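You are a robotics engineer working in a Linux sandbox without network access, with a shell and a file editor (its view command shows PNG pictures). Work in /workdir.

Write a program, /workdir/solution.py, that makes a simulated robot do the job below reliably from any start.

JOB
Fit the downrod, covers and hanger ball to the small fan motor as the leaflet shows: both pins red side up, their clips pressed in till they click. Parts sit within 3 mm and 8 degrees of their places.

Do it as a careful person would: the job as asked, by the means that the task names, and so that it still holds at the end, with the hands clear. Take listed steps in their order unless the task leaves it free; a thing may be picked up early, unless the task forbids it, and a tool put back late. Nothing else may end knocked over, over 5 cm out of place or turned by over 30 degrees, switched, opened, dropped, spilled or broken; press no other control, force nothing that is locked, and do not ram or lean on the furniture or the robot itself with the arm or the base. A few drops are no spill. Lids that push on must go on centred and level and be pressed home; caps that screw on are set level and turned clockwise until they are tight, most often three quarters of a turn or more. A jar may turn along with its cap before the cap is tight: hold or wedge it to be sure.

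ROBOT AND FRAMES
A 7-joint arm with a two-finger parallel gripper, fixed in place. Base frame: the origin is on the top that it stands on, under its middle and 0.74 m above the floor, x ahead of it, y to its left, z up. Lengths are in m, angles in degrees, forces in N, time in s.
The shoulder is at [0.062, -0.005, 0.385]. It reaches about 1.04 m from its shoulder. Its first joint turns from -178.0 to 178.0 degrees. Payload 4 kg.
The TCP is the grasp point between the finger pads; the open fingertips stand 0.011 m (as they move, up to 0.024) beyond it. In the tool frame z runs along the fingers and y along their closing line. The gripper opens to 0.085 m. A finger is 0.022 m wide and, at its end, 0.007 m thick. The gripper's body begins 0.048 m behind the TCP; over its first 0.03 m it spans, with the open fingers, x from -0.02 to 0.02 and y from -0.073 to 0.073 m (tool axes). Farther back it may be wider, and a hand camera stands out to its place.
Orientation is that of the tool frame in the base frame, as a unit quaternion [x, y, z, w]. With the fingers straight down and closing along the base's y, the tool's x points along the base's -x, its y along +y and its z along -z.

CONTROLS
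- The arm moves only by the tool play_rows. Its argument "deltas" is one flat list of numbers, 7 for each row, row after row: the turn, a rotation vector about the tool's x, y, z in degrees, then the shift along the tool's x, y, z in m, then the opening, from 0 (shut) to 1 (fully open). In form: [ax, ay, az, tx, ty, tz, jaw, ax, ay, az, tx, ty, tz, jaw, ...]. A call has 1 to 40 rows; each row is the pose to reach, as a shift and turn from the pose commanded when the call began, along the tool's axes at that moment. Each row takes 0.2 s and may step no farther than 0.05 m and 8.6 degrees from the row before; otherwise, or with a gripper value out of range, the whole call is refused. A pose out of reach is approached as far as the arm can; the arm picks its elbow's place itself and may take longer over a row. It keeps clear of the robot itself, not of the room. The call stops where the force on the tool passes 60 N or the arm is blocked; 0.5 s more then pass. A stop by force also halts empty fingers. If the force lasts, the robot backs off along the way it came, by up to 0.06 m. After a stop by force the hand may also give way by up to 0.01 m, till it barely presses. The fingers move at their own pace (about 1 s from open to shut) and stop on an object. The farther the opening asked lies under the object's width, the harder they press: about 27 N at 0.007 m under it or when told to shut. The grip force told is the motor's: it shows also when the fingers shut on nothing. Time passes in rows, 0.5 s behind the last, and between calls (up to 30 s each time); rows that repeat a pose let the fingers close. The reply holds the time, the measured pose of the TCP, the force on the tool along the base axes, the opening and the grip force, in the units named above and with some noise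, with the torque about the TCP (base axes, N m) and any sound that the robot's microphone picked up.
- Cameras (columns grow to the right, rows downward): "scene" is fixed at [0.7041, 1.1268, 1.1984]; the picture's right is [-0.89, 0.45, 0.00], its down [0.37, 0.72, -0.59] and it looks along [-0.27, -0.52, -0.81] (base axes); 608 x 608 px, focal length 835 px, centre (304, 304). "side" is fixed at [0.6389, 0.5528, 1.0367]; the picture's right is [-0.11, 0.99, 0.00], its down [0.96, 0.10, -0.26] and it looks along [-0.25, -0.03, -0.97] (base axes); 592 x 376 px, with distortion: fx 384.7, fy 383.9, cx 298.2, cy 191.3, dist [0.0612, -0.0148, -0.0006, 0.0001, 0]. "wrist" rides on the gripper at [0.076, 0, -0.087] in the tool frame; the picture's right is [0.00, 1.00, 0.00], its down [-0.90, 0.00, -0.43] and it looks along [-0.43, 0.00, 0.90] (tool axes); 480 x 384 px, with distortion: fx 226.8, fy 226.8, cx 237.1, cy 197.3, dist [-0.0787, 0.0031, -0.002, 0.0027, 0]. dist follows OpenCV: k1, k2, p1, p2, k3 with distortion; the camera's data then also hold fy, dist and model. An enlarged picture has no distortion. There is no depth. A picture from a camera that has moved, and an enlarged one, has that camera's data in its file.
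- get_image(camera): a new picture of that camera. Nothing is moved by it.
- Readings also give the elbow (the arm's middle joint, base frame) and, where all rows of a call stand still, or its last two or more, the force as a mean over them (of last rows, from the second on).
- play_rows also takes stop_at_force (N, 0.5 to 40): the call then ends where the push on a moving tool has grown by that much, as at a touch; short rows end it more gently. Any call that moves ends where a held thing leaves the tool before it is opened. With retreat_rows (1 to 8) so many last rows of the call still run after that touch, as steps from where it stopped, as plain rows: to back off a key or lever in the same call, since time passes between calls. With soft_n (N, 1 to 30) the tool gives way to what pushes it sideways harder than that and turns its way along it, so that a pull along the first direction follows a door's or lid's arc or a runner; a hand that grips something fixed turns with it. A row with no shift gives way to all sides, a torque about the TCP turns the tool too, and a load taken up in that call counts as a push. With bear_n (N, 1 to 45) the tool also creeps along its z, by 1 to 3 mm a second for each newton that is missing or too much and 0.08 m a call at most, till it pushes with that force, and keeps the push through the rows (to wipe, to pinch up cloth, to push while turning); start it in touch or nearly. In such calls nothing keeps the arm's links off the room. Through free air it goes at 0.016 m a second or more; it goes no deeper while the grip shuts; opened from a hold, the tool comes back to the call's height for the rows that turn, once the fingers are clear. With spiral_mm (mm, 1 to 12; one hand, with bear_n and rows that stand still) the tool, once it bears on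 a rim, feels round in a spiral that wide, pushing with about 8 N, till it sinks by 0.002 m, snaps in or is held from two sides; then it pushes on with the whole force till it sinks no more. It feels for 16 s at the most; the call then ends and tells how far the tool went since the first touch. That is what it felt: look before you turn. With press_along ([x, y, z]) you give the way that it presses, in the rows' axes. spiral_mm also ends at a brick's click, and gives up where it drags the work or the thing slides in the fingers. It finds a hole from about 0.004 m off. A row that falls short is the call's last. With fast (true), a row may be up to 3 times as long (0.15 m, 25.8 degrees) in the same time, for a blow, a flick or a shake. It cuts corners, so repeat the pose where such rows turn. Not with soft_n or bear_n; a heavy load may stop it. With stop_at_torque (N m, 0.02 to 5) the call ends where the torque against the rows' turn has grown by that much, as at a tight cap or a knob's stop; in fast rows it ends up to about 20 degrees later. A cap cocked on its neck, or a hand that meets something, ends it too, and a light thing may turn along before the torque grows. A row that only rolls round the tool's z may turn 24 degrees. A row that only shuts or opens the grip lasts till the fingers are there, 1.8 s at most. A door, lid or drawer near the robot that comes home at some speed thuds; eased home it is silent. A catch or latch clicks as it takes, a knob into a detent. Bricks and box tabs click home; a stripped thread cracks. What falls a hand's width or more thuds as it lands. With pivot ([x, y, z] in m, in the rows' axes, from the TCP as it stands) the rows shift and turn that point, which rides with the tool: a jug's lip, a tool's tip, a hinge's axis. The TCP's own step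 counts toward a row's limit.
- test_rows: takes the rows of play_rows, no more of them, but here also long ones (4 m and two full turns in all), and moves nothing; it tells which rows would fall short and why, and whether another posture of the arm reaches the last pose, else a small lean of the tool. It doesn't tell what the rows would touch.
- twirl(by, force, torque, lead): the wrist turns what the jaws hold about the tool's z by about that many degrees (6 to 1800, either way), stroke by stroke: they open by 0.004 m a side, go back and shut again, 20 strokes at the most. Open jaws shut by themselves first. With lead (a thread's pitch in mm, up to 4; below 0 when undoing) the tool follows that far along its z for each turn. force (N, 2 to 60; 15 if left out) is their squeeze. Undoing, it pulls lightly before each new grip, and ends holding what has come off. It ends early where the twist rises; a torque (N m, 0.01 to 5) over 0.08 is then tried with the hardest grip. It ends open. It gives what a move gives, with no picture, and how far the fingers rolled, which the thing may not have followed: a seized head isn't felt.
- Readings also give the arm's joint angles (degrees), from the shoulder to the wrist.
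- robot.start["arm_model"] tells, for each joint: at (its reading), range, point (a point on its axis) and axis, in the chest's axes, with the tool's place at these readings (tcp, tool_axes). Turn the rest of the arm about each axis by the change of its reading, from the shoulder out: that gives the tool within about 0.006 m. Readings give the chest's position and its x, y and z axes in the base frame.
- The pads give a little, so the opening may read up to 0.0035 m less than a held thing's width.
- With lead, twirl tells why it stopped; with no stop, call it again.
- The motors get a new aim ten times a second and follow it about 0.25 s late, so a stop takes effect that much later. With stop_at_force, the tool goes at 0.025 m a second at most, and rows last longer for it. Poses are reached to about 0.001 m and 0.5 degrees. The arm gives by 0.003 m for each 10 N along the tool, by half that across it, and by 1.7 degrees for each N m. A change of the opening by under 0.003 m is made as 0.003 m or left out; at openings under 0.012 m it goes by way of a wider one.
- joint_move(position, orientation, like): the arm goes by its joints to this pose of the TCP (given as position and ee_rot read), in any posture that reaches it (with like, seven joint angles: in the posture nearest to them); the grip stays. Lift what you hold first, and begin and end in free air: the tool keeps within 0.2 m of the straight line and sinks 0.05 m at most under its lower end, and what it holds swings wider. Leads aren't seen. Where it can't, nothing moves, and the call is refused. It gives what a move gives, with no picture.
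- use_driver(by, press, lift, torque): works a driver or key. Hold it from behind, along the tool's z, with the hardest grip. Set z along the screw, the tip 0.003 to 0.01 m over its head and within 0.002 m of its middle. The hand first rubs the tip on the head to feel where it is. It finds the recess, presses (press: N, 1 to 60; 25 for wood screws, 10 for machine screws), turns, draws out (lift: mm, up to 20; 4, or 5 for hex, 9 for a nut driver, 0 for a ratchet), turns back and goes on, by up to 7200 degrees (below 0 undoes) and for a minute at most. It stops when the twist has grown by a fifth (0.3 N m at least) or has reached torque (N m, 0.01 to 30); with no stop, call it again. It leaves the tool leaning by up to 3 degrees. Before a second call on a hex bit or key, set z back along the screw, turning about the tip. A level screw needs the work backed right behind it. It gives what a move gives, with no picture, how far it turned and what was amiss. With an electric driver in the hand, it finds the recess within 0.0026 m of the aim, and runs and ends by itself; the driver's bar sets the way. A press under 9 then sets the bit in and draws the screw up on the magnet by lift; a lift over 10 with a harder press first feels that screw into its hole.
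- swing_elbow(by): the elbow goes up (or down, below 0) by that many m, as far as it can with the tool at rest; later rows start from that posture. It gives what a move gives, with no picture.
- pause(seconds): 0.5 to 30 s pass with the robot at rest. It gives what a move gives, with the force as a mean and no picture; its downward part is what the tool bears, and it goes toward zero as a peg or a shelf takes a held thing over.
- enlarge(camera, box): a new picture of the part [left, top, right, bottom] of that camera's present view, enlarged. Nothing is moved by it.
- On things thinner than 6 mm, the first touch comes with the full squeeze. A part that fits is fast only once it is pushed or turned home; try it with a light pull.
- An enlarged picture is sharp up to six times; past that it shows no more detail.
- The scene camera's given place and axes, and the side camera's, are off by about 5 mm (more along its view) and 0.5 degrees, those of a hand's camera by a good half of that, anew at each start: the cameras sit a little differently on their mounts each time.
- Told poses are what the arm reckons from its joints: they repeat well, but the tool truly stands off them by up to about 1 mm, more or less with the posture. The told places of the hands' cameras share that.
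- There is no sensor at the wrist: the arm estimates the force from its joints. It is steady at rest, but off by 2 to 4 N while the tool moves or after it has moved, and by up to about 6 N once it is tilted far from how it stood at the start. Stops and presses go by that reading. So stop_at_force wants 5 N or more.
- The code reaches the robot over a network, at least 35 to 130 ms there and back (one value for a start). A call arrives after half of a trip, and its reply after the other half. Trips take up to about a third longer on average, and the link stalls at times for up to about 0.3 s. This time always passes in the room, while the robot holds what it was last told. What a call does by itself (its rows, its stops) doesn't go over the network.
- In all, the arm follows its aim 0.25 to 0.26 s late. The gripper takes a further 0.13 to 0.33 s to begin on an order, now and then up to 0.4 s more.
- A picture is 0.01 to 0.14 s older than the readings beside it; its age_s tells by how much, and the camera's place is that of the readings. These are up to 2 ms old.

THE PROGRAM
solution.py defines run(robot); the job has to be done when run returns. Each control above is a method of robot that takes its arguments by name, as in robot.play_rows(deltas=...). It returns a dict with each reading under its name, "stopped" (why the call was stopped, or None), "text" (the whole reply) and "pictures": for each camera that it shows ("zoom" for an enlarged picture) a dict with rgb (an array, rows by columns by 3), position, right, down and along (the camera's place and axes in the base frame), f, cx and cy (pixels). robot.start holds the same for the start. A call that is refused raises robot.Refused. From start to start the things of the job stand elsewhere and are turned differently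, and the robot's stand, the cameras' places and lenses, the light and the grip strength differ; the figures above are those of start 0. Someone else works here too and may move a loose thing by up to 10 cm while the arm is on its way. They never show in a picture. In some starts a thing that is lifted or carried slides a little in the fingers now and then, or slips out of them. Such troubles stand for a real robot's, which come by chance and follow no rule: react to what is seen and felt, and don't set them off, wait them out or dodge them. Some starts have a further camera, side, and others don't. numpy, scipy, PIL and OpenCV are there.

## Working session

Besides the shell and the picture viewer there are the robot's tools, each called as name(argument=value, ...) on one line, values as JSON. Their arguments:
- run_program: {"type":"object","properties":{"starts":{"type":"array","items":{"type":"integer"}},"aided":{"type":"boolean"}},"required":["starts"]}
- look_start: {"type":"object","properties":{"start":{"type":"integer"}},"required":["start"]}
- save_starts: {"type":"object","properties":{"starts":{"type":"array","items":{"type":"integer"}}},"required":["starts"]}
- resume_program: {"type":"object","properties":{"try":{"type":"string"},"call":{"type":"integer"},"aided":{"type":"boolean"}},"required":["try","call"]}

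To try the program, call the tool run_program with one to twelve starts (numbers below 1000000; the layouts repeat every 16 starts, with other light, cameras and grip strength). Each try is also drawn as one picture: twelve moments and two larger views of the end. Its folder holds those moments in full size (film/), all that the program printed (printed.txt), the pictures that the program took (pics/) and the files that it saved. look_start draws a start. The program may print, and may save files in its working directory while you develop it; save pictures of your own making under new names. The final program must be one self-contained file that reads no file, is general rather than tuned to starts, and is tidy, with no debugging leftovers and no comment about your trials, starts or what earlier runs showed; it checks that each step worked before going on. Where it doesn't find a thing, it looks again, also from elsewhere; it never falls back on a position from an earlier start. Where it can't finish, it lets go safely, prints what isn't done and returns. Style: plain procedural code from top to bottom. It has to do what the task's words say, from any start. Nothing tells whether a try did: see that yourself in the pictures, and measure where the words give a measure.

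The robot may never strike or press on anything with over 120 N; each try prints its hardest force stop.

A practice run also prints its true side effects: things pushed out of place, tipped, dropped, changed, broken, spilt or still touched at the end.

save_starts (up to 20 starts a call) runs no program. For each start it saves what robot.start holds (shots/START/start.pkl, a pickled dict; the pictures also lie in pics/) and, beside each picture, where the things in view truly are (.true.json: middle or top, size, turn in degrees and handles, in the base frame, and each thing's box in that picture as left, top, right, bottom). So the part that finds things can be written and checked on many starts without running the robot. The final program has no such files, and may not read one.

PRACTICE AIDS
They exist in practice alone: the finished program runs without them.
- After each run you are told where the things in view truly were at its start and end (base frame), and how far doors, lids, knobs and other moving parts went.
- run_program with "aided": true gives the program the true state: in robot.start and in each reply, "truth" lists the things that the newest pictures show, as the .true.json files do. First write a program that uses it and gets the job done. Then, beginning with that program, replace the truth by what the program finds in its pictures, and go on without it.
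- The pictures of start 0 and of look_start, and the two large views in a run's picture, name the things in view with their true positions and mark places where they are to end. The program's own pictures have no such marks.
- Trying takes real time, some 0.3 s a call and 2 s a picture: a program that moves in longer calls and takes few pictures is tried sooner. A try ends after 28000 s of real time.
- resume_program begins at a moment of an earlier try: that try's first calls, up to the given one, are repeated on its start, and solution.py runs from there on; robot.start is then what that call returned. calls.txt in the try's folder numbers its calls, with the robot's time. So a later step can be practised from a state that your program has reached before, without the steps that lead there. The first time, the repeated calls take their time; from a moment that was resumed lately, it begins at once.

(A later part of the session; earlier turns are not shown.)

```bash
cd /workdir && cat src/d_arm.py
```

```text
# ---------------------------------------------------------------- the arm's postures and clearance

def chain(joints):
    """The tool's pose, and each joint's point and axis, at these joint angles."""
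    arm, T = rig["arm"], np.eye(4)
    points, axes = [], []
    for point, axis, change in zip(arm["points"], arm["axes"], joints - arm["at"]):
        points.append(carry(T, point))
        axes.append(T[:3, :3] @ axis)
        step = turn(axis, change)
        step[:3, 3] = point - step[:3, :3] @ point
        T = T @ step
    return T @ arm["tool"], np.array(points), np.array(axes)


def beyond_range(joints, margin):
    low, high = rig["arm"]["range"].T
    return joints - np.clip(joints, low + margin, high - margin)


def settle(goal, joints, limits=1.0):
    """Joint angles near the given ones that reach the goal, elbow up and off the joints' ends; None if there are none."""
    for _ in range(40):
        T, points, axes = chain(joints)
        miss = np.r_[T[:3, 3] - goal[:3, 3], 5 * turn_vector(T @ inverse(goal))]
        over = beyond_range(joints, np.array([25, 3, 25, 6, 25, 10, 25]))
        J = np.vstack([np.radians(np.cross(axes, T[:3, 3] - points)).T, 5 * axes.T,
                       0.02 * np.eye(7)[2], 0.1 * limits * np.diag(over != 0), 0.03 * np.eye(7)])
        step = np.linalg.lstsq(J, -np.r_[miss, 0.02 * joints[2], 0.1 * limits * over, np.zeros(7)], rcond=None)[0]
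        joints = joints + step * min(1.0, 20 / (np.abs(step).max() + 1e-9))
        if np.abs(step).max() < 0.3:
            break
    return joints if np.linalg.norm(miss) < 4 and not (limits and beyond_range(joints, 2.5).any()) else None


def stretch(T):
    """How far the wrist is from the shoulder with the tool at T."""
    return float(np.linalg.norm(carry(T, rig["arm"]["wrist"]) - rig["arm"]["points"][1]))


def in_reach(T, spare=6.0):
    return 0.37 * rig["arm"]["span"] < stretch(T) < rig["arm"]["span"] - spare


def postures(goal, near):
    """The postures that reach the goal, the easiest first."""
    if not in_reach(goal, 2.0):
        return []
    outward = heading(carry(goal, rig["arm"]["wrist"]) - rig["arm"]["points"][0])
    plain = settle(goal, np.array([outward, 40, 0, 80, 5, 50, wrapped(heading(goal[:3, 0]) - outward)]), limits=0)
    if plain is None:
        return []
    found = []
    for seed in (wrapped(plain), wrapped(plain * [1, 1, 1, 1, 1, -1, 1] + [0, 0, 0, 0, 180, 0, 180])):
        others = [seed - 360 * np.sign(seed[k]) * np.eye(7)[k] for k in (4, 6) if abs(seed[k]) > 150]
        found += [q for q in (settle(goal, s) for s in [seed] + others) if q is not None and arm_clearance(q) > 0]
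    return sorted(found, key=lambda q: 2 * abs(q[2]) + 0.4 * abs(q[4]) + 0.6 * np.abs(q - near).max())


def kit():
    return things["board"]["T"]


def room_clearance(points):
    """How far points of the kit frame are from the leaflet, the wiring boxes beside the board and the wall."""
    x, y, z = points.T
    leaflet = np.max([np.abs(x) - 265, z - 270, 0.87 * (140 - y) + 0.5 * z], axis=0)
    return np.min([leaflet, np.max([405 - x, 40 - y, z - 45], axis=0), 470 - y], axis=0)


def clearance(points, without=()):
    """The least distance from these points to what stands on the table."""
    if "motor" not in things:
        return float(points[:, 2].min() - 240)
    least = min(room_clearance(carry(inverse(kit()), points)).min(), STAND["distance"](points).min())
    if "table" not in without:
        least = min(least, points[:, 2].min())
    for name, thing in things.items():
        if name not in without and not thing["held"] and not thing.get("lost"):
            middle, radius = thing["shape"]["bound"]
            near = points[np.linalg.norm(points - carry(thing["T"], middle), axis=1) < radius + max(least, 0)]
            if len(near):
                least = min(least, thing["shape"]["distance"](carry(inverse(thing["T"]), near)).min())
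    return float(least)


def links(joints, count):
    """Points along the middle of the upper arm, the forearm and the wrist."""
    T, points, _ = chain(joints)
    corners = [points[1], points[3], points[5], carry(T, [0, 0, -180])]
    return np.vstack([np.linspace(a, b, count) for a, b in zip(corners, corners[1:])])


def arm_clearance(joints):
    return clearance(links(joints, 6)) - 50


def hand_points(width):
    """Points all over the hand and what it holds, in the tool frame."""
    load = [carry(t["T"], t["shape"]["skin"]) for t in things.values() if t["held"]]
    return np.vstack([hand_shape(width)["skin"]] + load)


# ---------------------------------------------------------------- moving

def take_reading(reply):
    """Notes a reply. The readings differ a little from the wrist camera's data, by which the tool's pose is counted."""
    T = shift(1000 * np.asarray(reply["position"]))
    T[:3, :3] = Rotation.from_quat(reply["ee_rot"]).as_matrix()
    rig.update(reading=T, tool=shift(rig.get("offset", 0 * Z)) @ T, width=1000 * reply["width"],
               joints=np.array(reply["joint angles"], float), force=np.array(reply["force"], float), still=False)
    rig["heard"] = rig.get("heard", "") + str(reply.get("heard") or "")
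    return reply


def set_up(robot):
    start, model = robot.start, robot.start["arm_model"]
    things.clear()
    rig.clear()
    take_reading(start)
    chest = shift(1000 * np.asarray(start["chest position"]))
    chest[:3, :3] = np.transpose(start["chest axes"])
    tool = shift(1000 * np.asarray(model["tcp"]))
    tool[:3, :3] = Rotation.from_matrix(np.transpose(model["tool_axes"])).as_matrix()
    tool = chest @ tool
    points = carry(chest, 1000 * np.asarray(model["point"]))
    rig["arm"] = dict(points=points, axes=unit(np.asarray(model["axis"]) @ chest[:3, :3].T), tool=tool,
                      at=np.array(model["at"]), range=np.array(model["range"], float), wrist=carry(inverse(tool), points[5]),
                      span=np.linalg.norm(points[3] - points[1]) + np.linalg.norm(points[5] - points[3]))
    rig["arm"]["range"][1, 0] = -6.0   # farther back the upper arm comes near the pole
    rig.update(robot=robot, aim=tool.copy(), opening=FULL_OPENING, drift=np.eye(4), still=True, barred=[],
               cameras=start["pictures"], mount=inverse(tool) @ camera_pose(start["pictures"]["wrist"]),
               lens=dict(wrist=estimate(np.eye(4), [3, 3, 4, 0.3, 0.3, 0.3]),
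                         scene=estimate(np.eye(4), [5, 5, 10, 0.5, 0.5, 0.5])))


def held():
    return next((name for name, thing in things.items() if thing["held"]), None)


def check_grip(reply):
    """Notices when the held part is no longer between the fingers."""
    name = held()
    if name and ("left the tool" in str(reply["stopped"]) or rig["width"] < max(0.5, things[name]["gripped"] - 4)):
        things[name].update(T=rig["tool"] @ things[name]["T"], held=False, lost=True)
        raise Trouble(f"the {name} slipped out of the fingers")


def steps_through(poses, pace):
    """Steps of pace mm that lead from the first pose straight through the others."""
    steps = []
    for last, goal in zip(poses, poses[1:]):
        distance, angle = apart(last, goal)
        count = int(max(distance / pace, angle / min(7.0, 2 * pace))) + 1
        steps += [part_way(last, goal, k / count) for k in range(1, count + 1)]
    return steps


def rows_of(poses):
    offsets = [inverse(rig["aim"]) @ T for T in poses]
    return [float(v) for D in offsets for v in (*turn_vector(D), *D[:3, 3] / 1000, rig["opening"] / FULL_OPENING)]


def glide(*goals, pace=25.0, dwell=0, **how):
    """Moves in straight lines through the goals. Returns why the move stopped early, or None."""
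    steps = steps_through([rig["aim"], *goals], pace) + [goals[-1]] * dwell
    for first in range(0, len(steps), 40):
        poses = steps[first:first + 40]
        reply = take_reading(rig["robot"].play_rows(deltas=rows_of(poses), **how))
        distance, angle = apart(rig["reading"], poses[-1])
        stopped = reply["stopped"] or ("it fell short" if distance > 20 or angle > 6 else None)
        rig["aim"] = (rig["reading"] if stopped else poses[-1]).copy()
        check_grip(reply)
        if stopped:
            return stopped
    return None


def set_jaws(opening):
    """Orders an opening for the empty hand and waits for the fingers."""
    before, rig["opening"] = rig["width"], opening
    if abs(before - opening) > 1:
        glide(rig["aim"])
    for _ in range(3):
        if opening > before + 2 and abs(rig["width"] - opening) > 1.5:
            glide(rig["aim"], dwell=2)


def raised(T, height):
    """T lifted by so much, and drawn in or pushed out as far as the arm's reach asks."""
    T = shift(0, 0, height) @ T
    outward = unit((carry(T, rig["arm"]["wrist"]) - rig["arm"]["points"][1]) * [1, 1, 0])
    for _ in range(20 if height else 0):
        if not in_reach(T):
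            T = shift(outward * (5 if stretch(T) < 0.6 * rig["arm"]["span"] else -5)) @ T
    return T


def joint_path(first, last, step):
    return np.linspace(first, last, int(np.abs(last - first).max() / step) + 4)


def swing_is_clear(first, last, points, wide=False):
    """Whether turning all joints evenly from one posture to the other keeps clear and near the straight line.

    A wide berth is kept all the way; a narrow one may shrink towards the ends."""
    path = joint_path(first, last, 3)
    poses = [chain(q)[0] for q in path]
    track = np.array([T[:3, 3] for T in poses])
    line = np.linspace(track[0], track[-1], 20)
    if np.linalg.norm(track[:, None] - line, axis=2).min(axis=1).max() > 170:
        return False
    if track[:, 2].min() < min(track[0, 2], track[-1, 2]) - 40:
        return False
    if np.ptp(track[:, :2], axis=0).max() > 80 and min(carry(T, points)[:, 2].min() for T in poses) < OVER_LOOSE_PARTS:
        return False
    arm_room, length = min(0.0, arm_clearance(first) - 1), sum(sum(apart(A, B)) for A, B in zip(poses, poses[1:]))
    for T, q in zip(poses, path):
        from_ends = min(sum(apart(T, end)) for end in (poses[0], poses[-1]))
        berth = min(48, 8 + length / 4) if wide else min(18, 8 + from_ends / 5)
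        if clearance(carry(T, points)) < berth or arm_clearance(q) < arm_room:
            return False
    return True


def climb(T, joints, level, points):
    """Poses from T up to this level, the hand getting more upright if it has to, and the last posture; None if barred."""
    height = level - T[2, 3]
    if height <= 0:
        return [T], joints
    room, erect = min(3.0, clearance(carry(T, points)) - 0.5), turn_vector(aligning(T[:3, 2], -Z))
    for share in (0, 0.4, 0.8):
        poses = [T, raised(T, min(40.0, 0.4 * height)), raised(turned_about(T, T[:3, 3], turn(erect, share)), height)]
        end = settle_near(poses[-1], joints)
        if end is not None and not beyond_range(end, 2).any() and all(
                clearance(carry(step, points)) > room for step in steps_through(poses, 15)):
            return poses, end
    return None


def routes(goal):
    """Ways to the goal: the poses to rise through, the postures to swing through and the poses to come down through."""
    points, ends, climbs = hand_points(rig["width"]), postures(goal, rig["joints"]), {}
    choices = product(range(len(ends)), (1, 2, 3), (True, False))
    for rank, hops, wide in sorted(choices, key=lambda choice: np.dot(choice, [1.5, 1, -1.2])):
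        for level in (0, *range(130, 431, 30)):
            for T, joints in (rig["aim"], rig["joints"]), (goal, ends[rank]):
                if (level, *joints) not in climbs:
                    climbs[level, *joints] = climb(T, joints, level, points)
            up, down = climbs[level, *rig["joints"]], climbs[level, *ends[rank]]
            stops = np.linspace(up[1], down[1], hops + 1) if up and down else []
            if len(stops) and all(swing_is_clear(p, q, points, wide) for p, q in zip(stops, stops[1:])):
                yield up[0][1:], [(chain(q)[0], q) for q in stops[1:-1]] + [(down[0][-1], down[1])], down[0][-2::-1]
                break


def settle_near(goal, joints):
    """The posture in which a short straight move from these joint angles ends."""
    for _ in range(14):
        T, points, axes = chain(joints)
        miss, over = np.r_[T[:3, 3] - goal[:3, 3], 5 * turn_vector(T @ inverse(goal))], beyond_range(joints, 4)
        J = np.vstack([np.radians(np.cross(axes, T[:3, 3] - points)).T, 5 * axes.T, np.diag(over != 0), 0.3 * np.eye(7)])
        step = np.linalg.lstsq(J, -np.r_[miss, over, np.zeros(7)], rcond=None)[0]
        joints = joints + step * min(1.0, 12 / (np.abs(step).max() + 1e-9))
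    return joints if np.linalg.norm(miss) < 5 else None


def way_is_clear(poses, rooms):
    """Whether the arm can go straight from where it is through the poses, the hand keeping so much room on the way to each."""
    points, joints = hand_points(rig["width"]), rig["joints"]
    arm_room = min(5.0, arm_clearance(joints) - 1)
    for last, goal, room in zip([rig["aim"], *poses], poses, rooms):
        for T in steps_through([last, goal], 15):
            joints = settle_near(T, joints) if in_reach(T, 3) and clearance(carry(T, points)) > room else None
            if joints is None or beyond_range(joints, 3).any() or arm_clearance(joints) < arm_room:
                return False
    return not beyond_range(joints, 20)[::2].any()


def swing(T, joints):
    """Turns the joints to this pose and posture; if that is refused, goes by rows or in halves. Returns whether the arm could."""
    robot = rig["robot"]
    try:
        reply = take_reading(robot.joint_move(position=(T[:3, 3] / 1000).tolist(), like=joints.tolist(),
                                              orientation=Rotation.from_matrix(T[:3, :3]).as_quat().tolist()))
        rig["aim"] = (T if apart(rig["reading"], T)[0] < 5 else rig["reading"]).copy()
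        check_grip(reply)
        stopped = reply["stopped"]
    except robot.Refused:
        poses = [chain(q)[0] for q in joint_path(rig["joints"], joints, 12)[1:-1]] + [T]
        if "fall short" in robot.test_rows(deltas=rows_of(poses))["text"]:
            half, before = (joints - rig["joints"]) / 2, rig["joints"]
            if np.abs(half).max() < 30 or not swing(chain(before + half)[0], before + half):
                return False
            return np.abs(before + half - rig["joints"]).max() < 25 and swing(T, joints)
        stopped = glide(*poses)
    rig["drift"] = np.eye(4)
    if stopped:
        raise Trouble("the arm was stopped on its way")
    return True


def stand_tall():
    """Lifts the hand high and turns it upright. Returns whether that changed anything."""
    points = hand_points(rig["width"])
    up = climb(rig["aim"], rig["joints"], 350, points)
    if up is None:
        return False
    top = up[0][-1]
    upright = raised(turned_about(top, top[:3, 3], aligning(top[:3, 2], -Z)), 20)
    if sum(apart(upright, rig["aim"])) < 30 or any(clearance(carry(T, points)) < 15 for T in steps_through([top, upright], 15)):
        return False
    glide(*up[0][1:], upright)
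    return True


def low_way(goal, floor, room):
    """Poses that lead nearly straight to the goal, over this height and this far from things; None if there are none."""
    points, ends = hand_points(rig["width"]), (rig["aim"], goal)
    rises = [max(0.0, floor - carry(T, points)[:, 2].min()) for T in ends]
    for more in sorted(product((0, 25, 60, 110), repeat=2), key=sum):
        first, last = (raised(T, height) for T, height in zip(ends, np.add(rises, more)))
        step = shift(last[:3, 3] - first[:3, 3])
        for between in first, inverse(step) @ last, step @ first:
            if way_is_clear([first, between, last, goal], [3, room, room, 3]):
                return first, between, last, goal
    return None


def travel(goal):
    """Goes to the goal over everything that stands on the table; where there is no way, from higher up."""
    for _ in range(8):
        start = rig["aim"]
        for up, hops, down in routes(goal):
            if up:
                glide(*up)
            if swing_is_clear(rig["joints"], hops[0][1], hand_points(rig["width"])) and all(swing(*hop) for hop in hops):
                if down:
                    glide(*down)
                if apart(goal, rig["reading"])[0] < 6:
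                    return
            if rig["aim"] is not start:
                break
        else:
            if not stand_tall():
                break
    rig["barred"].append(goal)
    raise Trouble("the arm found no clear way")


def travel_low(goal, floor, room, **how):
    """Goes to the goal by a short and low way if there is one, so that what is held can't fall far."""
    poses, rig["drift"] = low_way(goal, floor, room), np.eye(4)
    if poses is None or glide(*poses, **how):
        travel(goal)


# ---------------------------------------------------------------- taking pictures

def come_to_rest():
    if not rig["still"]:
        check_grip(take_reading(rig["robot"].pause(seconds=0.6)))
        rig["still"] = True


def snapshot(camera):
    come_to_rest()
    return make_view(rig["robot"].get_image(camera=camera)["pictures"][camera], camera)


def enlargement(camera, box):
    come_to_rest()
    return rig["robot"].enlarge(camera=camera, box=[int(v) for v in np.round(box)])["pictures"]["zoom"]


def close_up(camera, point, size):
    """An enlarged view that takes in about size mm around a point."""
    come_to_rest()
    whole = rig["cameras"][camera]
    told = rig["tool"] @ rig["mount"] if camera == "wrist" else camera_pose(whole)
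    local = carry(inverse(told @ rig["lens"][camera]["T"]), point)
    flat = np.clip(local[:2] / max(local[2], 1.0), -1.3, 1.3)
    bend = whole["dist"][0] if whole.get("dist") is not None else 0.0
    frame = np.array(whole["rgb"].shape[1::-1], float)
    half = frame / 2 * np.clip(size * whole["f"] / max(local[2], 1.0) / frame[1], 1 / 6, 0.9)
    middle = np.clip(whole["f"] * flat * (1 + bend * flat @ flat) + [whole["cx"], whole["cy"]], half, frame - half)
    view = make_view(enlargement(camera, np.r_[middle - half, middle + half]), camera)
    if camera == "wrist":
        rig.update(tool=view["tool"].copy(), offset=(view["tool"] - rig["reading"])[:3, 3])
    return view


def mosaic():
    """One sharp view of all that the wrist camera sees beyond the fingers, put together from four enlargements."""
    frame = np.tile(rig["cameras"]["wrist"]["rgb"].shape[1::-1], 2)
    pictures = [enlargement("wrist", frame * [u, v, u + 0.37, v + 0.37]) for u in (0.15, 0.48) for v in (0, 0.33)]
    f = pictures[0]["f"]
    starts = np.array([(-p["cx"] * f / p["f"], -p["cy"] * f / p["f"]) for p in pictures])
    ends = starts + [frame[:2] * f / p["f"] for p in pictures]
    corner = np.sort(starts, axis=0)[1]
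    size = tuple((np.sort(ends, axis=0)[-2] - corner).astype(int).tolist())
    total, weights = 0.0, 0.0
    for picture, start in zip(pictures, starts):
        k, rgb = f / picture["f"], np.ascontiguousarray(picture["rgb"])
        into = np.c_[k * np.eye(2), start - corner + (k - 1) / 2]
        ramps = [np.minimum(np.arange(n), np.arange(n)[::-1]).clip(0, 25) ** 2 + 1.0 for n in rgb.shape[:2]]
        weight = cv2.warpAffine(np.outer(*ramps).astype(np.float32), into, size)[..., None] + 1e-6
        total = total + weight * cv2.warpAffine(rgb, into, size, borderMode=cv2.BORDER_REPLICATE)
        weights = weights + weight
    return make_view(dict(pictures[0], rgb=total / weights + 0.5, cx=-corner[0], cy=-corner[1]), "wrist")


def looking_at(point, azimuth, lean, distance):
    """The tool's pose that puts the point in the middle of the wrist picture."""
    return shift(point) @ hand_turn(azimuth, lean) @ shift(-carry(rig["mount"], [0, 0, distance]))


def can_stand(T, room, width=None, without=()):
    points = carry(T, hand_points(rig["width"] if width is None else width))
    return in_reach(T) and clearance(points, without) > room and bool(postures(T, rig["joints"]))


def look_from(point, azimuth, lean, distance):
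    """Brings the wrist camera to look at the point, as nearly from the given side as the arm and the room allow."""
    options = [(abs(a) / 3 + abs(b) + c / 3, a, b, c) for a in range(-180, 180, 15)
               for b in range(-50, 41, 10) for c in (0, 30, 70, 120, 180) if abs(lean + b) <= 56]
    poses = (looking_at(point, azimuth + a, lean + b, distance + c) for _, a, b, c in sorted(options))
    for T in islice((T for T in poses if can_stand(T, 22)), 0, 60, 20):
        with suppress(Trouble):
            return travel(T)
    raise Trouble("the camera can't be brought there")
```

```bash
cd /workdir && cat src/e_plan.py; cat src/a_head.py
```

```text
# ---------------------------------------------------------------- choosing grips

# How a part may rest on a level top, as turns about its y: first as it is needed, then ever farther from that.
TILTS = dict(rod=(0, 90), pin=(-6.6, 90), clip=(0, 90, -90), cover=(0, 96.5), ring=(0,), canopy=(0, 51, 180), ball=(0, 103, 180))


def kind(name):
    return name.split()[-1]


def grounded(part, T):
    """The part turned as T turns it, with its middle over the origin and its lowest point level with that."""
    middle = carry(T, SHAPES[part]["bound"][0])
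    return shift(-middle[0], -middle[1], -carry(T, SHAPES[part]["skin"])[:, 2].min()) @ T


def rests(part):
    return [grounded(part, turn(Y, tilt)) for tilt in TILTS[part]]


def grip(rotation, point, across, depth, width, opening, cost=0.0, makeshift=False):
    """A way to hold a part: the point, in the part's frame, lies so far across the pads and so deep between them.

    A makeshift grip only serves to bring the part to a better place."""
    pinch = np.array([across, 0, fingertip(width) - depth])
    return dict(T=shift(point) @ rotation @ shift(-pinch), pinch=pinch, width=width, opening=opening, cost=cost,
                makeshift=makeshift, tight=False)


def present_grip(name):
    """The grip in which the held part is seen to be."""
    return dict(things[name]["way"], T=inverse(things[name]["T"]), slack=1.0)


def head_grip(roll, side, lean, depth, skew=0, outward=0.0):
    """By two sides of a pin's head, the pads ending flush with it or so much farther out."""
    flush = 11 - (5 - depth * np.sin(np.radians(lean))) / np.cos(np.radians(lean))
    return grip(turn(X, roll) @ hand_turn(90 - 90 * side + skew, side * lean), (5.5 + outward, 0, 0), -side * flush * (lean >= 0),
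                depth, (14 if roll % 180 else 12) + abs(skew) / 11, 24 + abs(skew) / 8,
                abs(lean) / 4 - 4 * depth + 5 * abs(skew) + 10 * outward, skew != 0)


def pin_grips():
    """By two sides of the head; by the head's ends, over the shank; or by the shank."""
    ways = []
    for roll, side in product((0, 90, 180, 270), (1, -1)):
        for lean, depth, skew in product((-45, -35, -25, -12, 0, 10, 18, 25, 35, 50), (3, 1.5, 0, -1.5), (0, -25, 25)):
            ways.append(head_grip(roll, side, lean, depth, skew))
        for lean, across in product((0, 15, 25, 35, 45, 55, 65), (-9, -6, -1, 1, 6, 9)):
            ways.append(grip(turn(X, roll + (90 - lean if roll % 180 else lean)) @ hand_turn(90 * side), (5.5, 0, 0), across,
                             -4.3 if lean == 45 else -3.7, 11, 22, 20 + abs(lean - 40) / 2 + abs(across), True))
        for lean, low in product((-35, -45, -55), (-2.5, -1.5)):
            ways.append(grip(turn(X, roll) @ hand_turn(90 - 90 * side, side * lean), carry(turn(X, roll), (-21, 0, low)),
                             -11 * side, 0, 6, 20, 60 + low))
    for roll, side, lean, along, depth in product(range(0, 360, 15), (1, -1), (-40, -20, 0, 20, 40), (-14, -22, -32), (3, 1.2)):
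        ways.append(grip(turn(X, roll) @ hand_turn(90 - 90 * side, side * lean), (along, 0, 0), 8 * side * np.sign(lean),
                         depth, 6, 16, 130 + abs(lean) / 2 - along - 5 * depth, True))
    return ways


def rolling_grips():
    """By the outer end of the head of a pin in its hole, which leaves room to roll the hand with it.

    Such a pin can't pop out, so the pads need not be square to the head."""
    ways = []
    for aslant, lean, roll, side in product((0, 15, -15, 30, -30), (18, 25, 10, 35), (0, 90, 180, 270), (1, -1)):
        way = head_grip(roll, side, lean, 2.5, outward=3.5)
        ways.append(dict(way, T=turn(X, aslant) @ way["T"], width=way["width"] + abs(aslant) / 12, opening=21 + abs(aslant) / 10,
                         cost=way["cost"] + 3 * abs(aslant)))
    return ways


def clip_grips():
    """By the faces of the loop, with a corner of the pads, from the side to which it bulges."""
    ways = []
    for side, lean, y, z in product((1, -1), (0, 12, 25, 32, 40), (-6, -2, 1, 2.5, 3.5, 4.5, 5.5), (27, 29, 31, 32.5, 34)):
        way = grip(hand_turn(90 * side, side * lean), (0, y, z), -11 * side, 0, WIRE, 13)
        across, _, along = carry(inverse(way["T"]), SHAPES["clip"]["lines"][:, :3]).T
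        ways.append(dict(way, cost=40 - np.sum((np.abs(across) < 11) & (along < fingertip(WIRE)))))
    return ways


def loop_pinches():
    """Ways to come down round the outer part of a clip's loop, for which there is room even beside the rod."""
    return [grip(hand_turn(90 * side, side * lean), (0, y, 33), -11 * side, 0, 7, 7.5, 10 * y + lean / 3)
            for y, lean, side in product((4.5, 5.5, 6.5), (12, 25, 32, 40), (1, -1))]


def fingertip_presses(slant, gap):
    """Ways to set the fingertips, so far apart, on a clip's loop, whose top lies at this slant from the pin's axis."""
    top = CLIP_PIVOT + np.linalg.norm(CLIP_TOP - CLIP_PIVOT) * Z
    ways = [grip(hand_turn(90 + 90 * side, side * lean), top, -across * side, 0, gap, gap, 3 * lean + across + 6 * (side < 0))
            for lean, across, side in product((0, 4, 7, 10), (0, 4, 7), (1, -1))]
    return [dict(way, T=turned_about(way["T"], CLIP_PIVOT, turn(X, slant))) for way in ways]


@cache
def grips(part):
    """The ways to hold a part, the best first. Tight ones, for want of room, open less and go nearer to things."""
    around, steep, across = range(0, 360, 15), (-55, -45, -35, 35, 45), (-115, -90, -65, 65, 90, 115)
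    if part == "rod":
        ways = [grip(hand_turn(a, lean), (0, 0, 136), 0, 12, 21.3, 40, abs(lean) + abs(wrapped(a, 180)) / 3)
                for a in around for lean in (0, -12, -24)]
        ways += [grip(hand_turn(a, lean), (0, 0, 128), 0, 1.5, 21.3, 36, 90) for a in range(0, 360, 5) for lean in steep]
        ways += [grip(hand_turn(a, lean), (0, 0, 76), 0, 3, 21.3, 36, 150, True) for a in range(0, 360, 10) for lean in across]
    elif part == "ball":
        # its neck has flats, and is apt to spin in a grip on their corners
        ways = [grip(hand_turn(a, lean), (0, 0, 41), 0, 11, 32, 50, abs(lean) + 3 * (a % 30))
                for a in around for lean in (0, -12, -24)]
        ways += [grip(hand_turn(a, lean), (0, 0, 39), 0, 6, 32, 50, 40 + abs(lean) + 3 * (a % 30))
                 for a in around for lean in steep]
        ways += [grip(hand_turn(a, lean), (0, 0, 17), 0, 4, 45.5, 64, 200, True) for a in around for lean in (-135, -145, 135, 145)]
        ways += [grip(hand_turn(a, lean), (0, 0, 33), 0, 5, 32, 50, 150, True) for a in around for lean in across]
    elif part == "cover":
        ways = [grip(hand_turn(a, lean), (0, 0, 74.5), -4, 8, 36, 56, abs(lean + 42)) for a in around for lean in (-42, -50)]
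        ways += [grip(hand_turn(a, lean), (0, 0, 75), 0, 5, 36, 56, 150, True) for a in around for lean in across]
    elif part == "ring":
        ways = [grip(hand_turn(a, lean), (0, 0, 2), -10.5, 0.5, 58, 76, abs(lean + 44)) for a in around for lean in (-44, -52)]
    elif part == "canopy":
        ways = [grip(turn(Z, a) @ turn(Y, 16) @ hand_turn(side, lean), carry(turn(Z, a), (56.5, 0, 45)), 0, 7, 3.8, 20, abs(lean))
                for a in around for side in (90, 270) for lean in (0, -15)]
    elif part == "clip":
        ways = clip_grips()
    else:
        ways = pin_grips()
    ways += [dict(way, opening=way["width"] + 6, cost=way["cost"] + 250, tight=True) for way in ways if part != "clip"]
    return sorted(ways, key=lambda way: way["cost"])


def floor_distance(part, T):
    """How far a part at T is off the board and the table; below zero, how deep it is in them."""
    points = carry(inverse(kit()) @ T, SHAPES[part]["skin"])
    return float(min(SHAPES["board"]["distance"](points).min(), points[:, 2].min()))


def hand_room(T, width, without):
    return clearance(carry(T, hand_shape(width)["skin"]), without)


def points_down(T):
    return T[2, 2] < -0.45


def above(T, height, way):
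    """The tool's pose from which it comes down on T in the plane of its pads; under an overhang, at last along its fingers."""
    along = min(height, 45) if way.get("ducks") else 0
    return shift((height - along) * unit(Z - T[2, 1] * T[:3, 1])) @ T @ shift(0, 0, -along)


def awkwardness(T):
    """How strained the arm's easiest posture is; much more near a pose to which no way was found before."""
    strains = [abs(q[2]) + 0.15 * abs(q[4]) + 0.15 * abs(q[6]) + 2 * max(0, 25 - q[3]) + np.abs(beyond_range(q, 15)).sum()
               for q in postures(T, rig["joints"])]
    return min(strains, default=np.inf) + 300 * sum(sum(apart(T, pose)) < 20 for pose in rig["barred"])


def cost_of_taking(name, way, pose, margin=0.0):
    """How awkward it is for the open hand to come down on the part at this pose; infinite if it can't."""
    T = pose @ way["T"]
    if not (points_down(T) and in_reach(T, 6 + 3 * margin) and in_reach(above(T, 45, way), 6 + 3 * margin)):
        return np.inf
    gap, margin = floor_distance(kind(name), pose), margin - 0.6 * way["tight"]
    T = shift(0, 0, -gap * (abs(gap) < 2.5)) @ T   # a part that seems all but to touch the floor does
    clear = (min(hand_room(T, w, [name]) for w in (way["width"], way["opening"])) > 1.0 + margin
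             and hand_room(T, way["opening"], [name, "board", "table"]) > 2.5 + margin
             and all(hand_room(above(T, h, way), way["opening"], [name]) > 4 + 3 * min(margin, 0) for h in range(15, 200, 18)))
    return way["cost"] + max(awkwardness(T), awkwardness(above(T, 45, way))) if clear else np.inf


def cheapest(options, cost, tries):
    """The first few options whose cost is finite, as pairs of cost and option, the cheapest first."""
    rated = ((c, option) for option in options if np.isfinite(c := cost(option)))
    return sorted(islice(rated, tries), key=lambda pair: pair[0])


def cost_of_fitting(name, way, goal, known):
    """How awkward it is to bring the part through the goal's poses with this grip; infinite if it can't be done."""
    tools, slack = [pose @ way["T"] for pose in goal["poses"]], way.get("slack", 0.0)
    key = tuple(np.round(tools[0].ravel(), 2))
    if key not in known:
        clear = not way["makeshift"] and all(points_down(T) and in_reach(T, 6 - 3 * slack) for T in tools)
        clear = clear and all(hand_room(T, way["width"], [name]) > 0.6 - slack for T in tools)
        clear = clear and hand_room(tools[0], way["width"] + 3.5, [name]) > -0.7 - slack
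        known[key] = max(awkwardness(T) for T in tools) if clear else np.inf
    return goal["cost"] + known[key]


def is_vacant(name, T):
    """Whether nothing else is known to be where this part would be."""
    column = carry(T, SHAPES[kind(name)]["bound"][0]) + np.outer(range(-8, 9, 4), Z)
    return clearance(column, [name, "board", "table", "holders"]) > 2


def holder_poses(name):
    """The poses that the part would have in the kit's holders for it, as far as these are empty."""
    poses = dict(rod=[shift(*ROD_HOLDER, BOARD_TOP) @ turn(Z, 25)],
                 clip=[shift(*block, 13.7) @ shift(-CLIP_FOOT) for block in CLIP_BLOCKS])
    return [kit() @ T for T in poses.get(kind(name), []) if is_vacant(name, kit() @ T)]


def safety(point):
    """How far a point is from where a dropped part would do harm: the table's edge, the motor's rim or a waiting clip."""
    x, y, _ = carry(inverse(kit()), point)
    clips = [np.linalg.norm((thing["T"][:3, 3] - point)[:2]) for name, thing in things.items()
             if kind(name) == "clip" and not thing["held"]]
    return min(y - TABLE_EDGE, np.hypot(x, y) - 75, 1.5 * min(clips, default=np.inf) + 20, 115)


def free_spots(name):
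    """Open places on the board, in easy reach, the roomiest first."""
    spots = []
    for x, y in product(range(-320, 321, 20), range(-140, 81, 20)):
        spot = carry(kit(), [x, y, BOARD_TOP])
        room = clearance(spot[None] + [0, 0, 12], [name, "board", "table"])
        far = np.linalg.norm((spot - rig["arm"]["points"][0])[:2]) / rig["arm"]["span"]
        if room > things[name]["shape"]["bound"][1] + 8:
            way_there = np.linalg.norm(spot - pose_of(name)[:3, 3])
            spots.append((min(room, safety(spot) - 20) - 300 * max(0, abs(far - 0.72) - 0.1) - 0.05 * way_there, spot))
    apart_spots = []
    for _, spot in sorted(spots, key=lambda pair: -pair[0]):
        if all(np.linalg.norm(spot - other) > 55 for other in apart_spots):
            apart_spots.append(spot)
    return apart_spots


def places(name, rest):
    """For each spot, the poses in which the part may be laid down so. An upright rod or clip goes into its holder."""
    if kind(name) == "clip" and rest[2, 2] > 0.999:
        return [[T, turned_about(T, carry(T, CLIP_FOOT), turn(Z, 180))] for T in holder_poses(name)]
    spots = [T[:3, 3] for T in holder_poses(name) if rest[2, 2] > 0.999] + free_spots(name)[:8]
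    return [[shift(spot) @ turn(Z, yaw) @ rest for yaw in range(0, 360, 20)] for spot in spots]


def clears_floor(part, rest, way):
    T = rest @ way["T"]
    return points_down(T) and (part == "clip" or carry(T, hand_shape(way["opening"])["skin"])[:, 2].min() > 0.4)


def plan_taking(name, goals, relay=True, more_ways=()):
    """A grip and the goal that it leads to; or, failing that, a grip and a place to lay the part down first.

    A held part keeps its grip. Returns None if there is no plan."""
    part, pose, known = kind(name), pose_of(name), {}
    ways = sorted([*grips(part), *more_ways], key=lambda way: way["cost"])

    def best_goal(way):
        return min(((cost_of_fitting(name, way, goal, known), goal) for goal in goals), key=lambda pair: pair[0])

    def taking(at, rest, tries):
        """The grips that can take the part at a pose and then fit it or, given a rest, lay it down so."""
        in_hand = at is pose and things[name]["held"]

        def cost(way):
            if not points_down(at @ way["T"]) or rest is not None and not clears_floor(part, rest, way):
                return np.inf
            onward = best_goal(way)[0] if rest is None else 0.0
            return onward if in_hand or np.isinf(onward) else onward + cost_of_taking(name, way, at)
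        return cheapest([present_grip(name)] if in_hand else ways, cost, tries)

    for _, way in taking(pose, None, 24):
        return way, best_goal(way)[1], None
    if not relay or not any(np.isfinite(best_goal(way)[0]) for way in ways):
        return None
    upright, *fallen = rests(part)[:1 if part in ("rod", "clip") else 2]
    steps = [(upright, None), (grounded(part, pose), upright)]
    for rest, next_rest in steps + [step for T in fallen for step in ((T, upright), (grounded(part, pose), T))]:
        firsts = taking(pose, rest, 40)
        for poses in places(name, rest) if firsts else []:
            plans = []
            for place in poses:
                for cost, (first, way) in cheapest(firsts, lambda f: cost_of_taking(name, f[1], place, -0.8), 1):
                    cost += first + 0.4 * apart(pose, place)[1]
                    plans += [(cost + onward, way, place) for onward, _ in taking(place, next_rest, 1)]
            if plans:
                _, way, place = min(plans, key=lambda plan: plan[0])
                return way, None, place
    return None


"""Fits the downrod, pins, clips, covers and hanger ball to the fan motor.

Lengths are in mm, angles in degrees, poses are 4 x 4 matrices in the base frame.
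The kit frame has its origin on the table under the motor's axis, x along the
coupling's cross hole towards the downrod's holder and y towards the leaflet.
Parts are measured by fitting their outlines to the edges in enlarged pictures.
"""
from contextlib import suppress
from functools import cache
from itertools import islice, product

import cv2
import numpy as np
from scipy.linalg import block_diag
from scipy.spatial.transform import Rotation

X, Y, Z = np.eye(3)
FULL_OPENING = 85.0
BOARD_TOP = 9.0
TABLE_EDGE = -222.0
ROD_HOLDER = (175, 65)
CLIP_BLOCKS = ((-145, -112), (-205, -112))
ROD_LENGTH = 152.0
LOWER_HOLE = 107.0     # height of the coupling's cross hole
BALL_HOLE = 32.0       # height of the ball's cross hole over its foot
SLEEVE = 16.0          # outer radius of the coupling and of the ball's neck
PIN_LENGTH = 43.2      # from the head to the tip
PIN_HOLE = 36.55       # from the head to the hole for the clip
WIRE = 1.4
CLIP_PIVOT = np.array([0, 0, 9.8])     # the point of a clip's straight leg that ends on the pin's axis
CLIP_TOP = np.array([0, 3.6, 41.2])    # the top of its loop
CLIP_FOOT = np.array([0, 3.2, 0])      # the middle between its legs' ends
OVER_LOOSE_PARTS = 105.0

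rig = {}      # the robot, its last reading, the pose last commanded, the cameras' corrections
things = {}   # what has been found, by name


class Trouble(Exception):
    """A step did not work."""


class Impasse(Trouble):
    """Trying the step again would not help."""


# ---------------------------------------------------------------- poses

def unit(v):
    return v / np.maximum(np.linalg.norm(v, axis=-1, keepdims=True), 1e-9)


def shift(x, y=None, z=None):
    T = np.eye(4)
    T[:3, 3] = x if y is None else (x, y, z)
    return T


def turn(axis, degrees=1.0):
    T = np.eye(4)
    T[:3, :3] = cv2.Rodrigues(np.radians(degrees) * np.asarray(axis, float))[0]
    return T


def inverse(T):
    return np.linalg.inv(T)


def carry(T, points):
    return np.asarray(points, float) @ T[:3, :3].T + T[:3, 3]


def turn_vector(T):
    return Rotation.from_matrix(T[:3, :3]).as_rotvec(degrees=True)


def turned_about(T, point, rotation):
    return shift(point) @ rotation @ shift(-np.asarray(point)) @ T


def angle_between(a, b):
    return float(np.degrees(np.arccos(np.clip(unit(a) @ unit(b), -1, 1))))


def aligning(a, b):
    """The least turn that brings direction a onto b."""
    return turn(unit(np.cross(a, b)), angle_between(a, b))


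def heading(v):
    return float(np.degrees(np.arctan2(v[1], v[0])))


def wrapped(degrees, period=360.0):
    return (degrees + period / 2) % period - period / 2


def apart(A, B):
    """Distance and angle between two poses."""
    D = inverse(A) @ B
    return float(np.linalg.norm(D[:3, 3])), float(np.linalg.norm(turn_vector(D)))


def part_way(A, B, share):
    """The pose this share of the way from one to the other."""
    D = inverse(A) @ B
    return A @ shift(D[:3, 3] * share) @ turn(turn_vector(D), share)


def hand_turn(azimuth, lean=0.0):
    """Fingers down with the camera towards the azimuth; the hand leans that way too, or away if lean < 0."""
    return turn(Z, azimuth) @ turn(Y, lean) @ turn(X, 180)
```

```bash
cd /workdir && cat t/cyaw.py; cat t/cyaw2.py; python3 -m t.cyaw2 lower 033 036 037 038 2>&1 | tail -70
```

```text
# clip press: lateral force and hand travel against the final true yaw
import pickle,sys,re,glob,numpy as np
which=sys.argv[1]; rows=[]
num=lambda s:[float(x) for x in s.split()]
for b in sys.argv[2:]:
  for d in sorted(glob.glob(f'runs/{b}_start*')):
    L=open(d+'/log.txt').read().split('\n')
    i=[k for k,l in enumerate(L) if l.startswith('>> click_home '+which)]
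    if len(i)!=1: continue
    i=i[0]; P=re.compile(r'#\d+ play_.*? t [\d.]+ \[([^\]]*)\] \[([^\]]*)\] F \[([^\]]*)\] w ([\d.]+)')
    pre=[P.search(l) for l in L[:i] if P.search(l)][-1]; steps=[]; snap=False
    mis=[l for l in L[:i] if which+' clip change' in l][-1]; cl=re.search(r'now \[([^\]]*)\] \[([^\]]*)\]',mis)
    pn=re.search(r'now \[([^\]]*)\] \[([^\]]*)\]',[l for l in L[:i] if which+' pin change' in l][-1])
    for l in L[i:]:
        m=P.search(l)
        if m:
            steps.append(m)
            if 'snap' in l: snap=True; break
        if l.startswith('>> let_go'): break
    if not snap: continue
    j=[k for k,l in enumerate(L) if k>i and l.startswith('>> inspect_clip')][0]
    v=int([re.match(r'\s+view (\d+) wrist',l) for l in L[j:] if re.match(r'\s+view (\d+) wrist',l)][0][1])
    dd=pickle.load(open(f'{d}/view{v:03d}.pkl','rb')); tr=dd['truth']; z=.117 if which=='lower' else .237
    c=[t for t in tr if 'clip' in t['name'] and abs(t['centre'][2]-z)<.004]; p=[t for t in tr if 'pin' in t['name'] and abs(t['centre'][2]-z+.01)<.004]
    if not c or not p: continue
    yaw=(c[0]['yaw']-p[0]['yaw']+180)%360-180
    F=np.array(num(steps[-2][3]))-num(pre[3]); dp=np.array(num(steps[-2][1]))-num(pre[1])
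    hy=num(steps[-2][2]); 
    rows.append([yaw,*F,*dp,(hy[0]%180)-90,num(cl[2])[0],num(pn[2])[0]])
    print(d[5:].replace('_start',' '),'yaw %+d'%yaw,'F',np.round(F,1),'dp',np.round(dp,1),'hand',hy[:2],'clip est',num(cl[2]),'pin est',num(pn[2]),'n',len(steps))
R=np.array(rows); print('mean',R.mean(0).round(1),'sd',R.std(0).round(1)); print('corr',np.corrcoef(R.T)[0].round(2))
import pickle,sys,re,glob,numpy as np
which=sys.argv[1]; rows=[]
num=lambda s:np.array([float(x) for x in s.split()])
for b in sys.argv[2:]:
  for d in sorted(glob.glob(f'runs/{b}_start*')):
    L=open(d+'/log.txt').read().split('\n')
    i=[k for k,l in enumerate(L) if l.startswith('>> click_home '+which)]
    if len(i)!=1: continue
    i=i[0]; P=re.compile(r'#\d+ play_.*? t [\d.]+ \[([^\]]*)\] \[([^\]]*)\] F \[([^\]]*)\] w ([\d.]+)')
    pre=[P.search(l) for l in L[:i] if P.search(l)][-1]; steps=[]; snap=False
    cl=re.search(r'now \[([^\]]*)\] \[([^\]]*)\]',[l for l in L[:i] if which+' clip change' in l][-1])
    pn=re.search(r'now \[([^\]]*)\] \[([^\]]*)\]',[l for l in L[:i] if which+' pin change' in l][-1])
    for l in L[i:]:
        m=P.search(l)
        if m:
            steps.append(m)
            if 'snap' in l: snap=True; break
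        if l.startswith('>> let_go'): break
    if not snap: continue
    W=lambda ls:[int(m[1]) for l in ls if (m:=re.match(r'\s+view (\d+) wrist',l))]
    j=[k for k,l in enumerate(L) if k>i and l.startswith('>> inspect_clip')][0]
    z=.117 if which=='lower' else .237
    def tru(v,dz):
        tr=pickle.load(open(f'{d}/view{v:03d}.pkl','rb'))['truth']
        return [t for t in tr if 'clip' in t['name'] and abs(t['centre'][2]-z-dz)<.012],[t for t in tr if 'pin' in t['name'] and abs(t['centre'][2]-z+.01)<.004],[t for t in tr if 'motor' in t['name']]
    c,p,mo=tru(W(L[j:])[0],0)
    if not c or not p: continue
    yaw=(c[0]['yaw']-p[0]['yaw']+180)%360-180
    c0,p0,m0=tru(W(L[:i])[-1],0.005); c1,_,m1=tru(W(L[:i])[-2],0.018)
    y0=(c0[0]['yaw']-p0[0]['yaw']+180)%360-180 if c0 and p0 else np.nan
    y1=(c1[0]['yaw']-m1[0]['yaw']+180)%360-180 if c1 and m1 else np.nan
    F=num(steps[-2][3])-num(pre[3]); dp=np.mean([num(s[1]) for s in steps[-2:]],0)-num(pre[1]); dl=num(steps[-1][1])-num(pre[1])
    cx=num(pn[1])[0]-36.55-num(cl[1])[0]; cy=num(pn[1])[1]-num(cl[1])[1]
    rows.append([yaw,y1,y0,(num(pre[2])[0]%180)-90,num(cl[2])[0],cx,cy,dp[0],dl[0],dl[0]-cx,dp[1],F[0],F[1],F[2]])
R=np.array(rows); R=R[~np.isnan(R).any(1)]; names='yaw y_free y_inhole hand est cx cy dpx dlx dlx-cx dpy Fx Fy Fz'.split()
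np.set_printoptions(linewidth=200,precision=2,suppress=True)
print(len(R)); print(names); print('mean',R.mean(0)); print('sd  ',R.std(0)); print('corr',np.corrcoef(R.T)[0]); print('corr free',np.corrcoef(R.T)[1])
def reg(y,*xs):
    A=np.c_[np.ones(len(R)),R[:,[names.index(x) for x in xs]]]; Y=R[:,names.index(y)]; w=np.linalg.lstsq(A,Y,rcond=None)[0]; print(y,xs,w,'res %.2f'%np.std(Y-A@w))
reg('y_free','hand'); reg('y_free','hand','est'); reg('yaw','hand'); reg('yaw','hand','dpx'); reg('yaw','hand','dpx','Fy'); reg('yaw','hand','cx','dlx-cx','Fy'); reg('yaw','hand','dpx','Fy','Fx'); reg('Fy','cy','dpy','Fz')
46
['yaw', 'y_free', 'y_inhole', 'hand', 'est', 'cx', 'cy', 'dpx', 'dlx', 'dlx-cx', 'dpy', 'Fx', 'Fy', 'Fz']
mean [-1.28 -0.13 -0.13 -0.18  0.01 -0.09  0.23  0.    0.07  0.16  0.78  0.25  2.32  8.81]
sd   [3.25 1.1  1.08 1.2  1.04 0.26 0.43 0.64 0.6  0.55 0.56 0.87 1.97 2.79]
corr [ 1.    0.33  0.26  0.33  0.16  0.02  0.09 -0.68 -0.65 -0.73 -0.16  0.25 -0.49 -0.13]
corr free [ 0.33  1.    0.89  0.8   0.82  0.01  0.08 -0.02 -0.02 -0.03 -0.12  0.08  0.05  0.14]
y_free ('hand',) [0.   0.73] res 0.66
y_free ('hand', 'est') [-0.07  0.36  0.54] res 0.57
yaw ('hand',) [-1.12  0.89] res 3.07
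yaw ('hand', 'dpx') [-1.11  0.84 -3.43] res 2.15
yaw ('hand', 'dpx', 'Fy') [ 0.17  0.87 -2.95 -0.55] res 1.88
yaw ('hand', 'cx', 'dlx-cx', 'Fy') [ 0.49  0.9  -0.39 -3.7  -0.45] res 1.80
yaw ('hand', 'dpx', 'Fy', 'Fx') [ 0.02  0.86 -2.95 -0.51  0.26] res 1.87
Fy ('cy', 'dpy', 'Fz') [-2.27  0.16  0.97  0.43] res 1.38
```

```bash
cd /workdir && cat t/trace.py; cat t/full.py; cat edit.py; ls runs | sed 's/_start.*//' | sort | uniq -c | tail -20; df -h /workdir | tail -1
```

```text
# ======== development tracing
import pickle, time, traceback
np.set_printoptions(precision=1, suppress=True, linewidth=200)
_log = [None]; _n = [0]; _t0 = time.time()
def log(*a):
    if _log[0] is None: _log[0] = open('log.txt', 'a', buffering=1)
    print(*a, file=_log[0])
def pose_text(T):
    return '%s %s' % (np.round(T[:3, 3], 1), np.round(Rotation.from_matrix(T[:3, :3]).as_euler('ZYX', degrees=True), 1))
def in_kit(T):
    return inverse(kit()) @ T if 'motor' in things else T
class Traced:
    def __init__(s, robot): s.r = robot; s.start = robot.start; s.Refused = robot.Refused; s.n = 0
    def __getattr__(s, name):
        def call(**k):
            extra = {a: b for a, b in k.items() if a not in ('deltas', 'position', 'orientation', 'like')}
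            try: r = getattr(s.r, name)(**k)
            except s.Refused as e:
                log('  REFUSED', name, e, np.round(k.get('like', 0))); raise
            s.n += 1
            if 'position' in r:
                T = shift(1000 * np.array(r['position'])); T[:3, :3] = Rotation.from_quat(r['ee_rot']).as_matrix()
                known = ('stopped', 'text', 't', 'position', 'ee_rot', 'force', 'wrist_torque', 'width', 'grasp_force', 'joint angles', 'elbow', "joints allow a turn about the tool's z of", 'chest position', 'chest axes', 'truth', 'pictures')
                log(' #%d' % s.n, name[:5], extra or '', 't', r['t'], pose_text(in_kit(T)), 'F', in_kit(np.eye(4))[:3, :3] @ r['force'], 'w', round(r['width'] * 1000, 1), ('STOP ' + r['stopped'][11:50]) if r['stopped'] else '', {a: b for a, b in r.items() if a not in known and a != 'mean force' and not a.startswith('stopped')} or '', np.round(r['joint angles']).astype(int) if name == 'joint_move' else '')
            else: log(' #%d' % s.n, name, k.get('camera', r['text'][:200]))
            if 'truth' in r: rig['truth'] = r['truth']
            return r
        return call
_make_view = make_view
def make_view(picture, camera):
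    v = _make_view(picture, camera); _n[0] += 1; v['id'] = _n[0]
    with open('view%03d.pkl' % _n[0], 'wb') as f:
        pickle.dump(dict(picture={k: (cv2.imencode('.png', np.asarray(x).astype(np.uint8))[1] if k == 'rgb' else x) for k, x in picture.items()}, camera=camera, joints=rig['joints'], arm=rig['arm'], tool=rig['tool'], width=rig['width'], mount=rig['mount'], drift=rig['drift'], call=getattr(rig['robot'], 'n', 0),
                         lens={k: l['T'] for k, l in rig['lens'].items()}, things={k: (t['T'], t['held']) for k, t in things.items()}, truth=rig.get('truth')), f)
    log('   view', _n[0], camera)
    return v

def checkpoint(label):
    n = rig['robot'].n
    state = dict(rig={k: v for k, v in rig.items() if k != 'robot' and not isinstance(k, tuple)}, things={k: {a: b for a, b in t.items() if a != 'shape'} for k, t in things.items()}, n=n, view=_n[0])
    pickle.dump(state, open('state%03d.pkl' % n, 'wb')); log('==== checkpoint', label, 'call', n)
def restore(robot, run, n):
    state = pickle.load(open('/workdir/runs/%s/state%03d.pkl' % (run, n), 'rb'))
    rig.clear(); things.clear(); rig.update(state['rig'], robot=Traced(robot)); rig['robot'].n = state['n']; _n[0] = state['view']
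    for k, t in state['things'].items(): things[k] = dict(t, shape=SHAPES[k.split()[-1]])
    log('restored', run, n, 'off by', np.array(robot.start['position']) * 1000 - rig['tool'][:3, 3] if 'position' in robot.start else '')

def _wrap(name, after):
    f = globals()[name]
    def g(*a, **k):
        t = time.process_time(); before = {n: th['T'] for n, th in things.items()}
        r = f(*a, **k)
        try: after(r, before, time.process_time() - t, *a, **k)
        except Exception as e: log('trace hook failed', name, repr(e))
        return r
    globals()[name] = g
_last = {}
_wrap('fit', lambda r, b, t, *a, **k: _last.update(found=r.round(2).tolist()))
def _obs(r, before, t, views, free, fixed=()):
    log('OBSERVE', 'ok' if r > SEEN else 'BAD', free, list(fixed), '%.2f' % r, _last['found'][:2], 'drift', pose_text(rig['drift']))
    for n in free:
        m = ''
        if n in SEATS and SEATS[n][0] in things and misfit(n)[1] < 40: m = 'misfit %s' % np.round(misfit(n), 1)
        log('     ', n, 'change', pose_text(inverse(before[n]) @ things[n]['T']), 'now', pose_text(in_kit(pose_of(n))), m)
_wrap('observe', _obs)
def _lik(r, before, t, views, name, guesses, resting=False):
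    log('LIKELIEST', name, 'of', len(guesses), 'q %.2f colour %.2f' % r[:2], pose_text(inverse(things[name]['T']) @ r[2]['T'] if r[2]['held'] else in_kit(r[2]['T'])), 'cpu %.0f' % t)
_wrap('likeliest', _lik)
_wrap('recognise', lambda r, b, t, name, T, fallen=None: log('RECOGNISE', name, r, fallen, pose_text(in_kit(T)), 'cpu %.0f' % t))
_wrap('finds_it_slid', lambda r, b, t, name, g: log('SLID?', name, r))
_wrap('stations_of', lambda r, b, t, name: log('STATIONS', name, np.round(r[:2]).tolist()) if 'clip' in name else None)
_wrap('shows_clip', lambda r, b, t, name, s: log('shows', s[0], r))
def _plan(r, before, t, name, goals, *a, **k):
    log('PLAN', name, 'cpu %.0f' % t, None if r is None else (pose_text(r[0]['T']), 'w %.0f cost %.0f' % (r[0]['width'], r[0]['cost']), 'place ' + pose_text(in_kit(r[2])) if r[2] is not None else 'direct short %.0f roll %.0f' % (r[1]['short'], r[1]['roll'])))
_wrap('plan_taking', _plan)
_wrap('calibrate', lambda *a: log('CALIBRATE', _last['found'], pose_text(rig['lens']['wrist']['T'])))
_wrap('calibrate_scene_camera', lambda *a: log('SCENE', _last['found'], pose_text(rig['lens']['scene']['T'])))
_wrap('survey', lambda *a: checkpoint('survey'))
def _done(r, b, t, name):
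    log('DONE', name, np.round(misfit(name), 1), pose_text(in_kit(pose_of(name)))); rig['done'] = rig.get('done', []) + [name]; checkpoint(name)
_wrap('fit_part', _done)
def _announce(name):
    f = globals()[name]
    def g(*a, **k):
        log('>>', name, *[x for x in a if isinstance(x, (str, float, int))]); return f(*a, **k)
    globals()[name] = g
for _f in ('pick', 'lift', 'lay_down', 'bring_in', 'slide_home', 'push_through', 'click_home', 'let_go', 'recover', 'put_aside', 'inspect_pin', 'find_hole', 'press_down', 'roll_upright', 'stand_tall', 'search', 'press_from_above', 'square_up', 'right_pin', 'inspect_clip', 'show_pin'): _announce(_f)
def _trouble(self, *a): log('TROUBLE', *a); Exception.__init__(self, *a)
Trouble.__init__ = _trouble
_wrap('low_way', lambda r, b, t, g, *a: log('LOW', held(), r and [int(T[2, 3]) for T in r], 'cpu %.0f' % t))
_run = run
def run(robot):
    try: _run(Traced(robot))
    except Exception:
        log(traceback.format_exc()); print(traceback.format_exc()[-400:])
    log('END real', int(time.time() - _t0))
def sub(path, a, b, n=1):
    path='/workdir/src/'+path if '/' not in path else path
    s=open(path).read(); assert s.count(a)==1 or (n==0 and s.count(a)), (path,s.count(a),a); open(path,'w').write(s.replace(a,b))
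def redef(path, name, text):
    """replace a top-level function"""
    import re
    path='/workdir/src/'+path; s=open(path).read()
    m=re.search(r'^def %s\(.*?(?=^\S|\Z)'%name, s, re.S|re.M); 
    a=s.index('def %s('%name); m=re.compile(r'\n(?=\S)').search(s,a+4); b=m.end() if m else len(s)
    open(path,'w').write(s[:a]+(text.strip('\n')+('\n\n\n' if m else '\n') if text else '')+s[b:])
     12 019
      1 020
      1 021
      1 022
      1 023
      1 024
     12 025
     12 026
     12 027
      1 028
     12 029
     12 030
      8 031
      8 032
     12 033
      2 034
      4 035
     12 036
     12 037
     12 038
/dev/vda        252G   38G   44G  47% /
```

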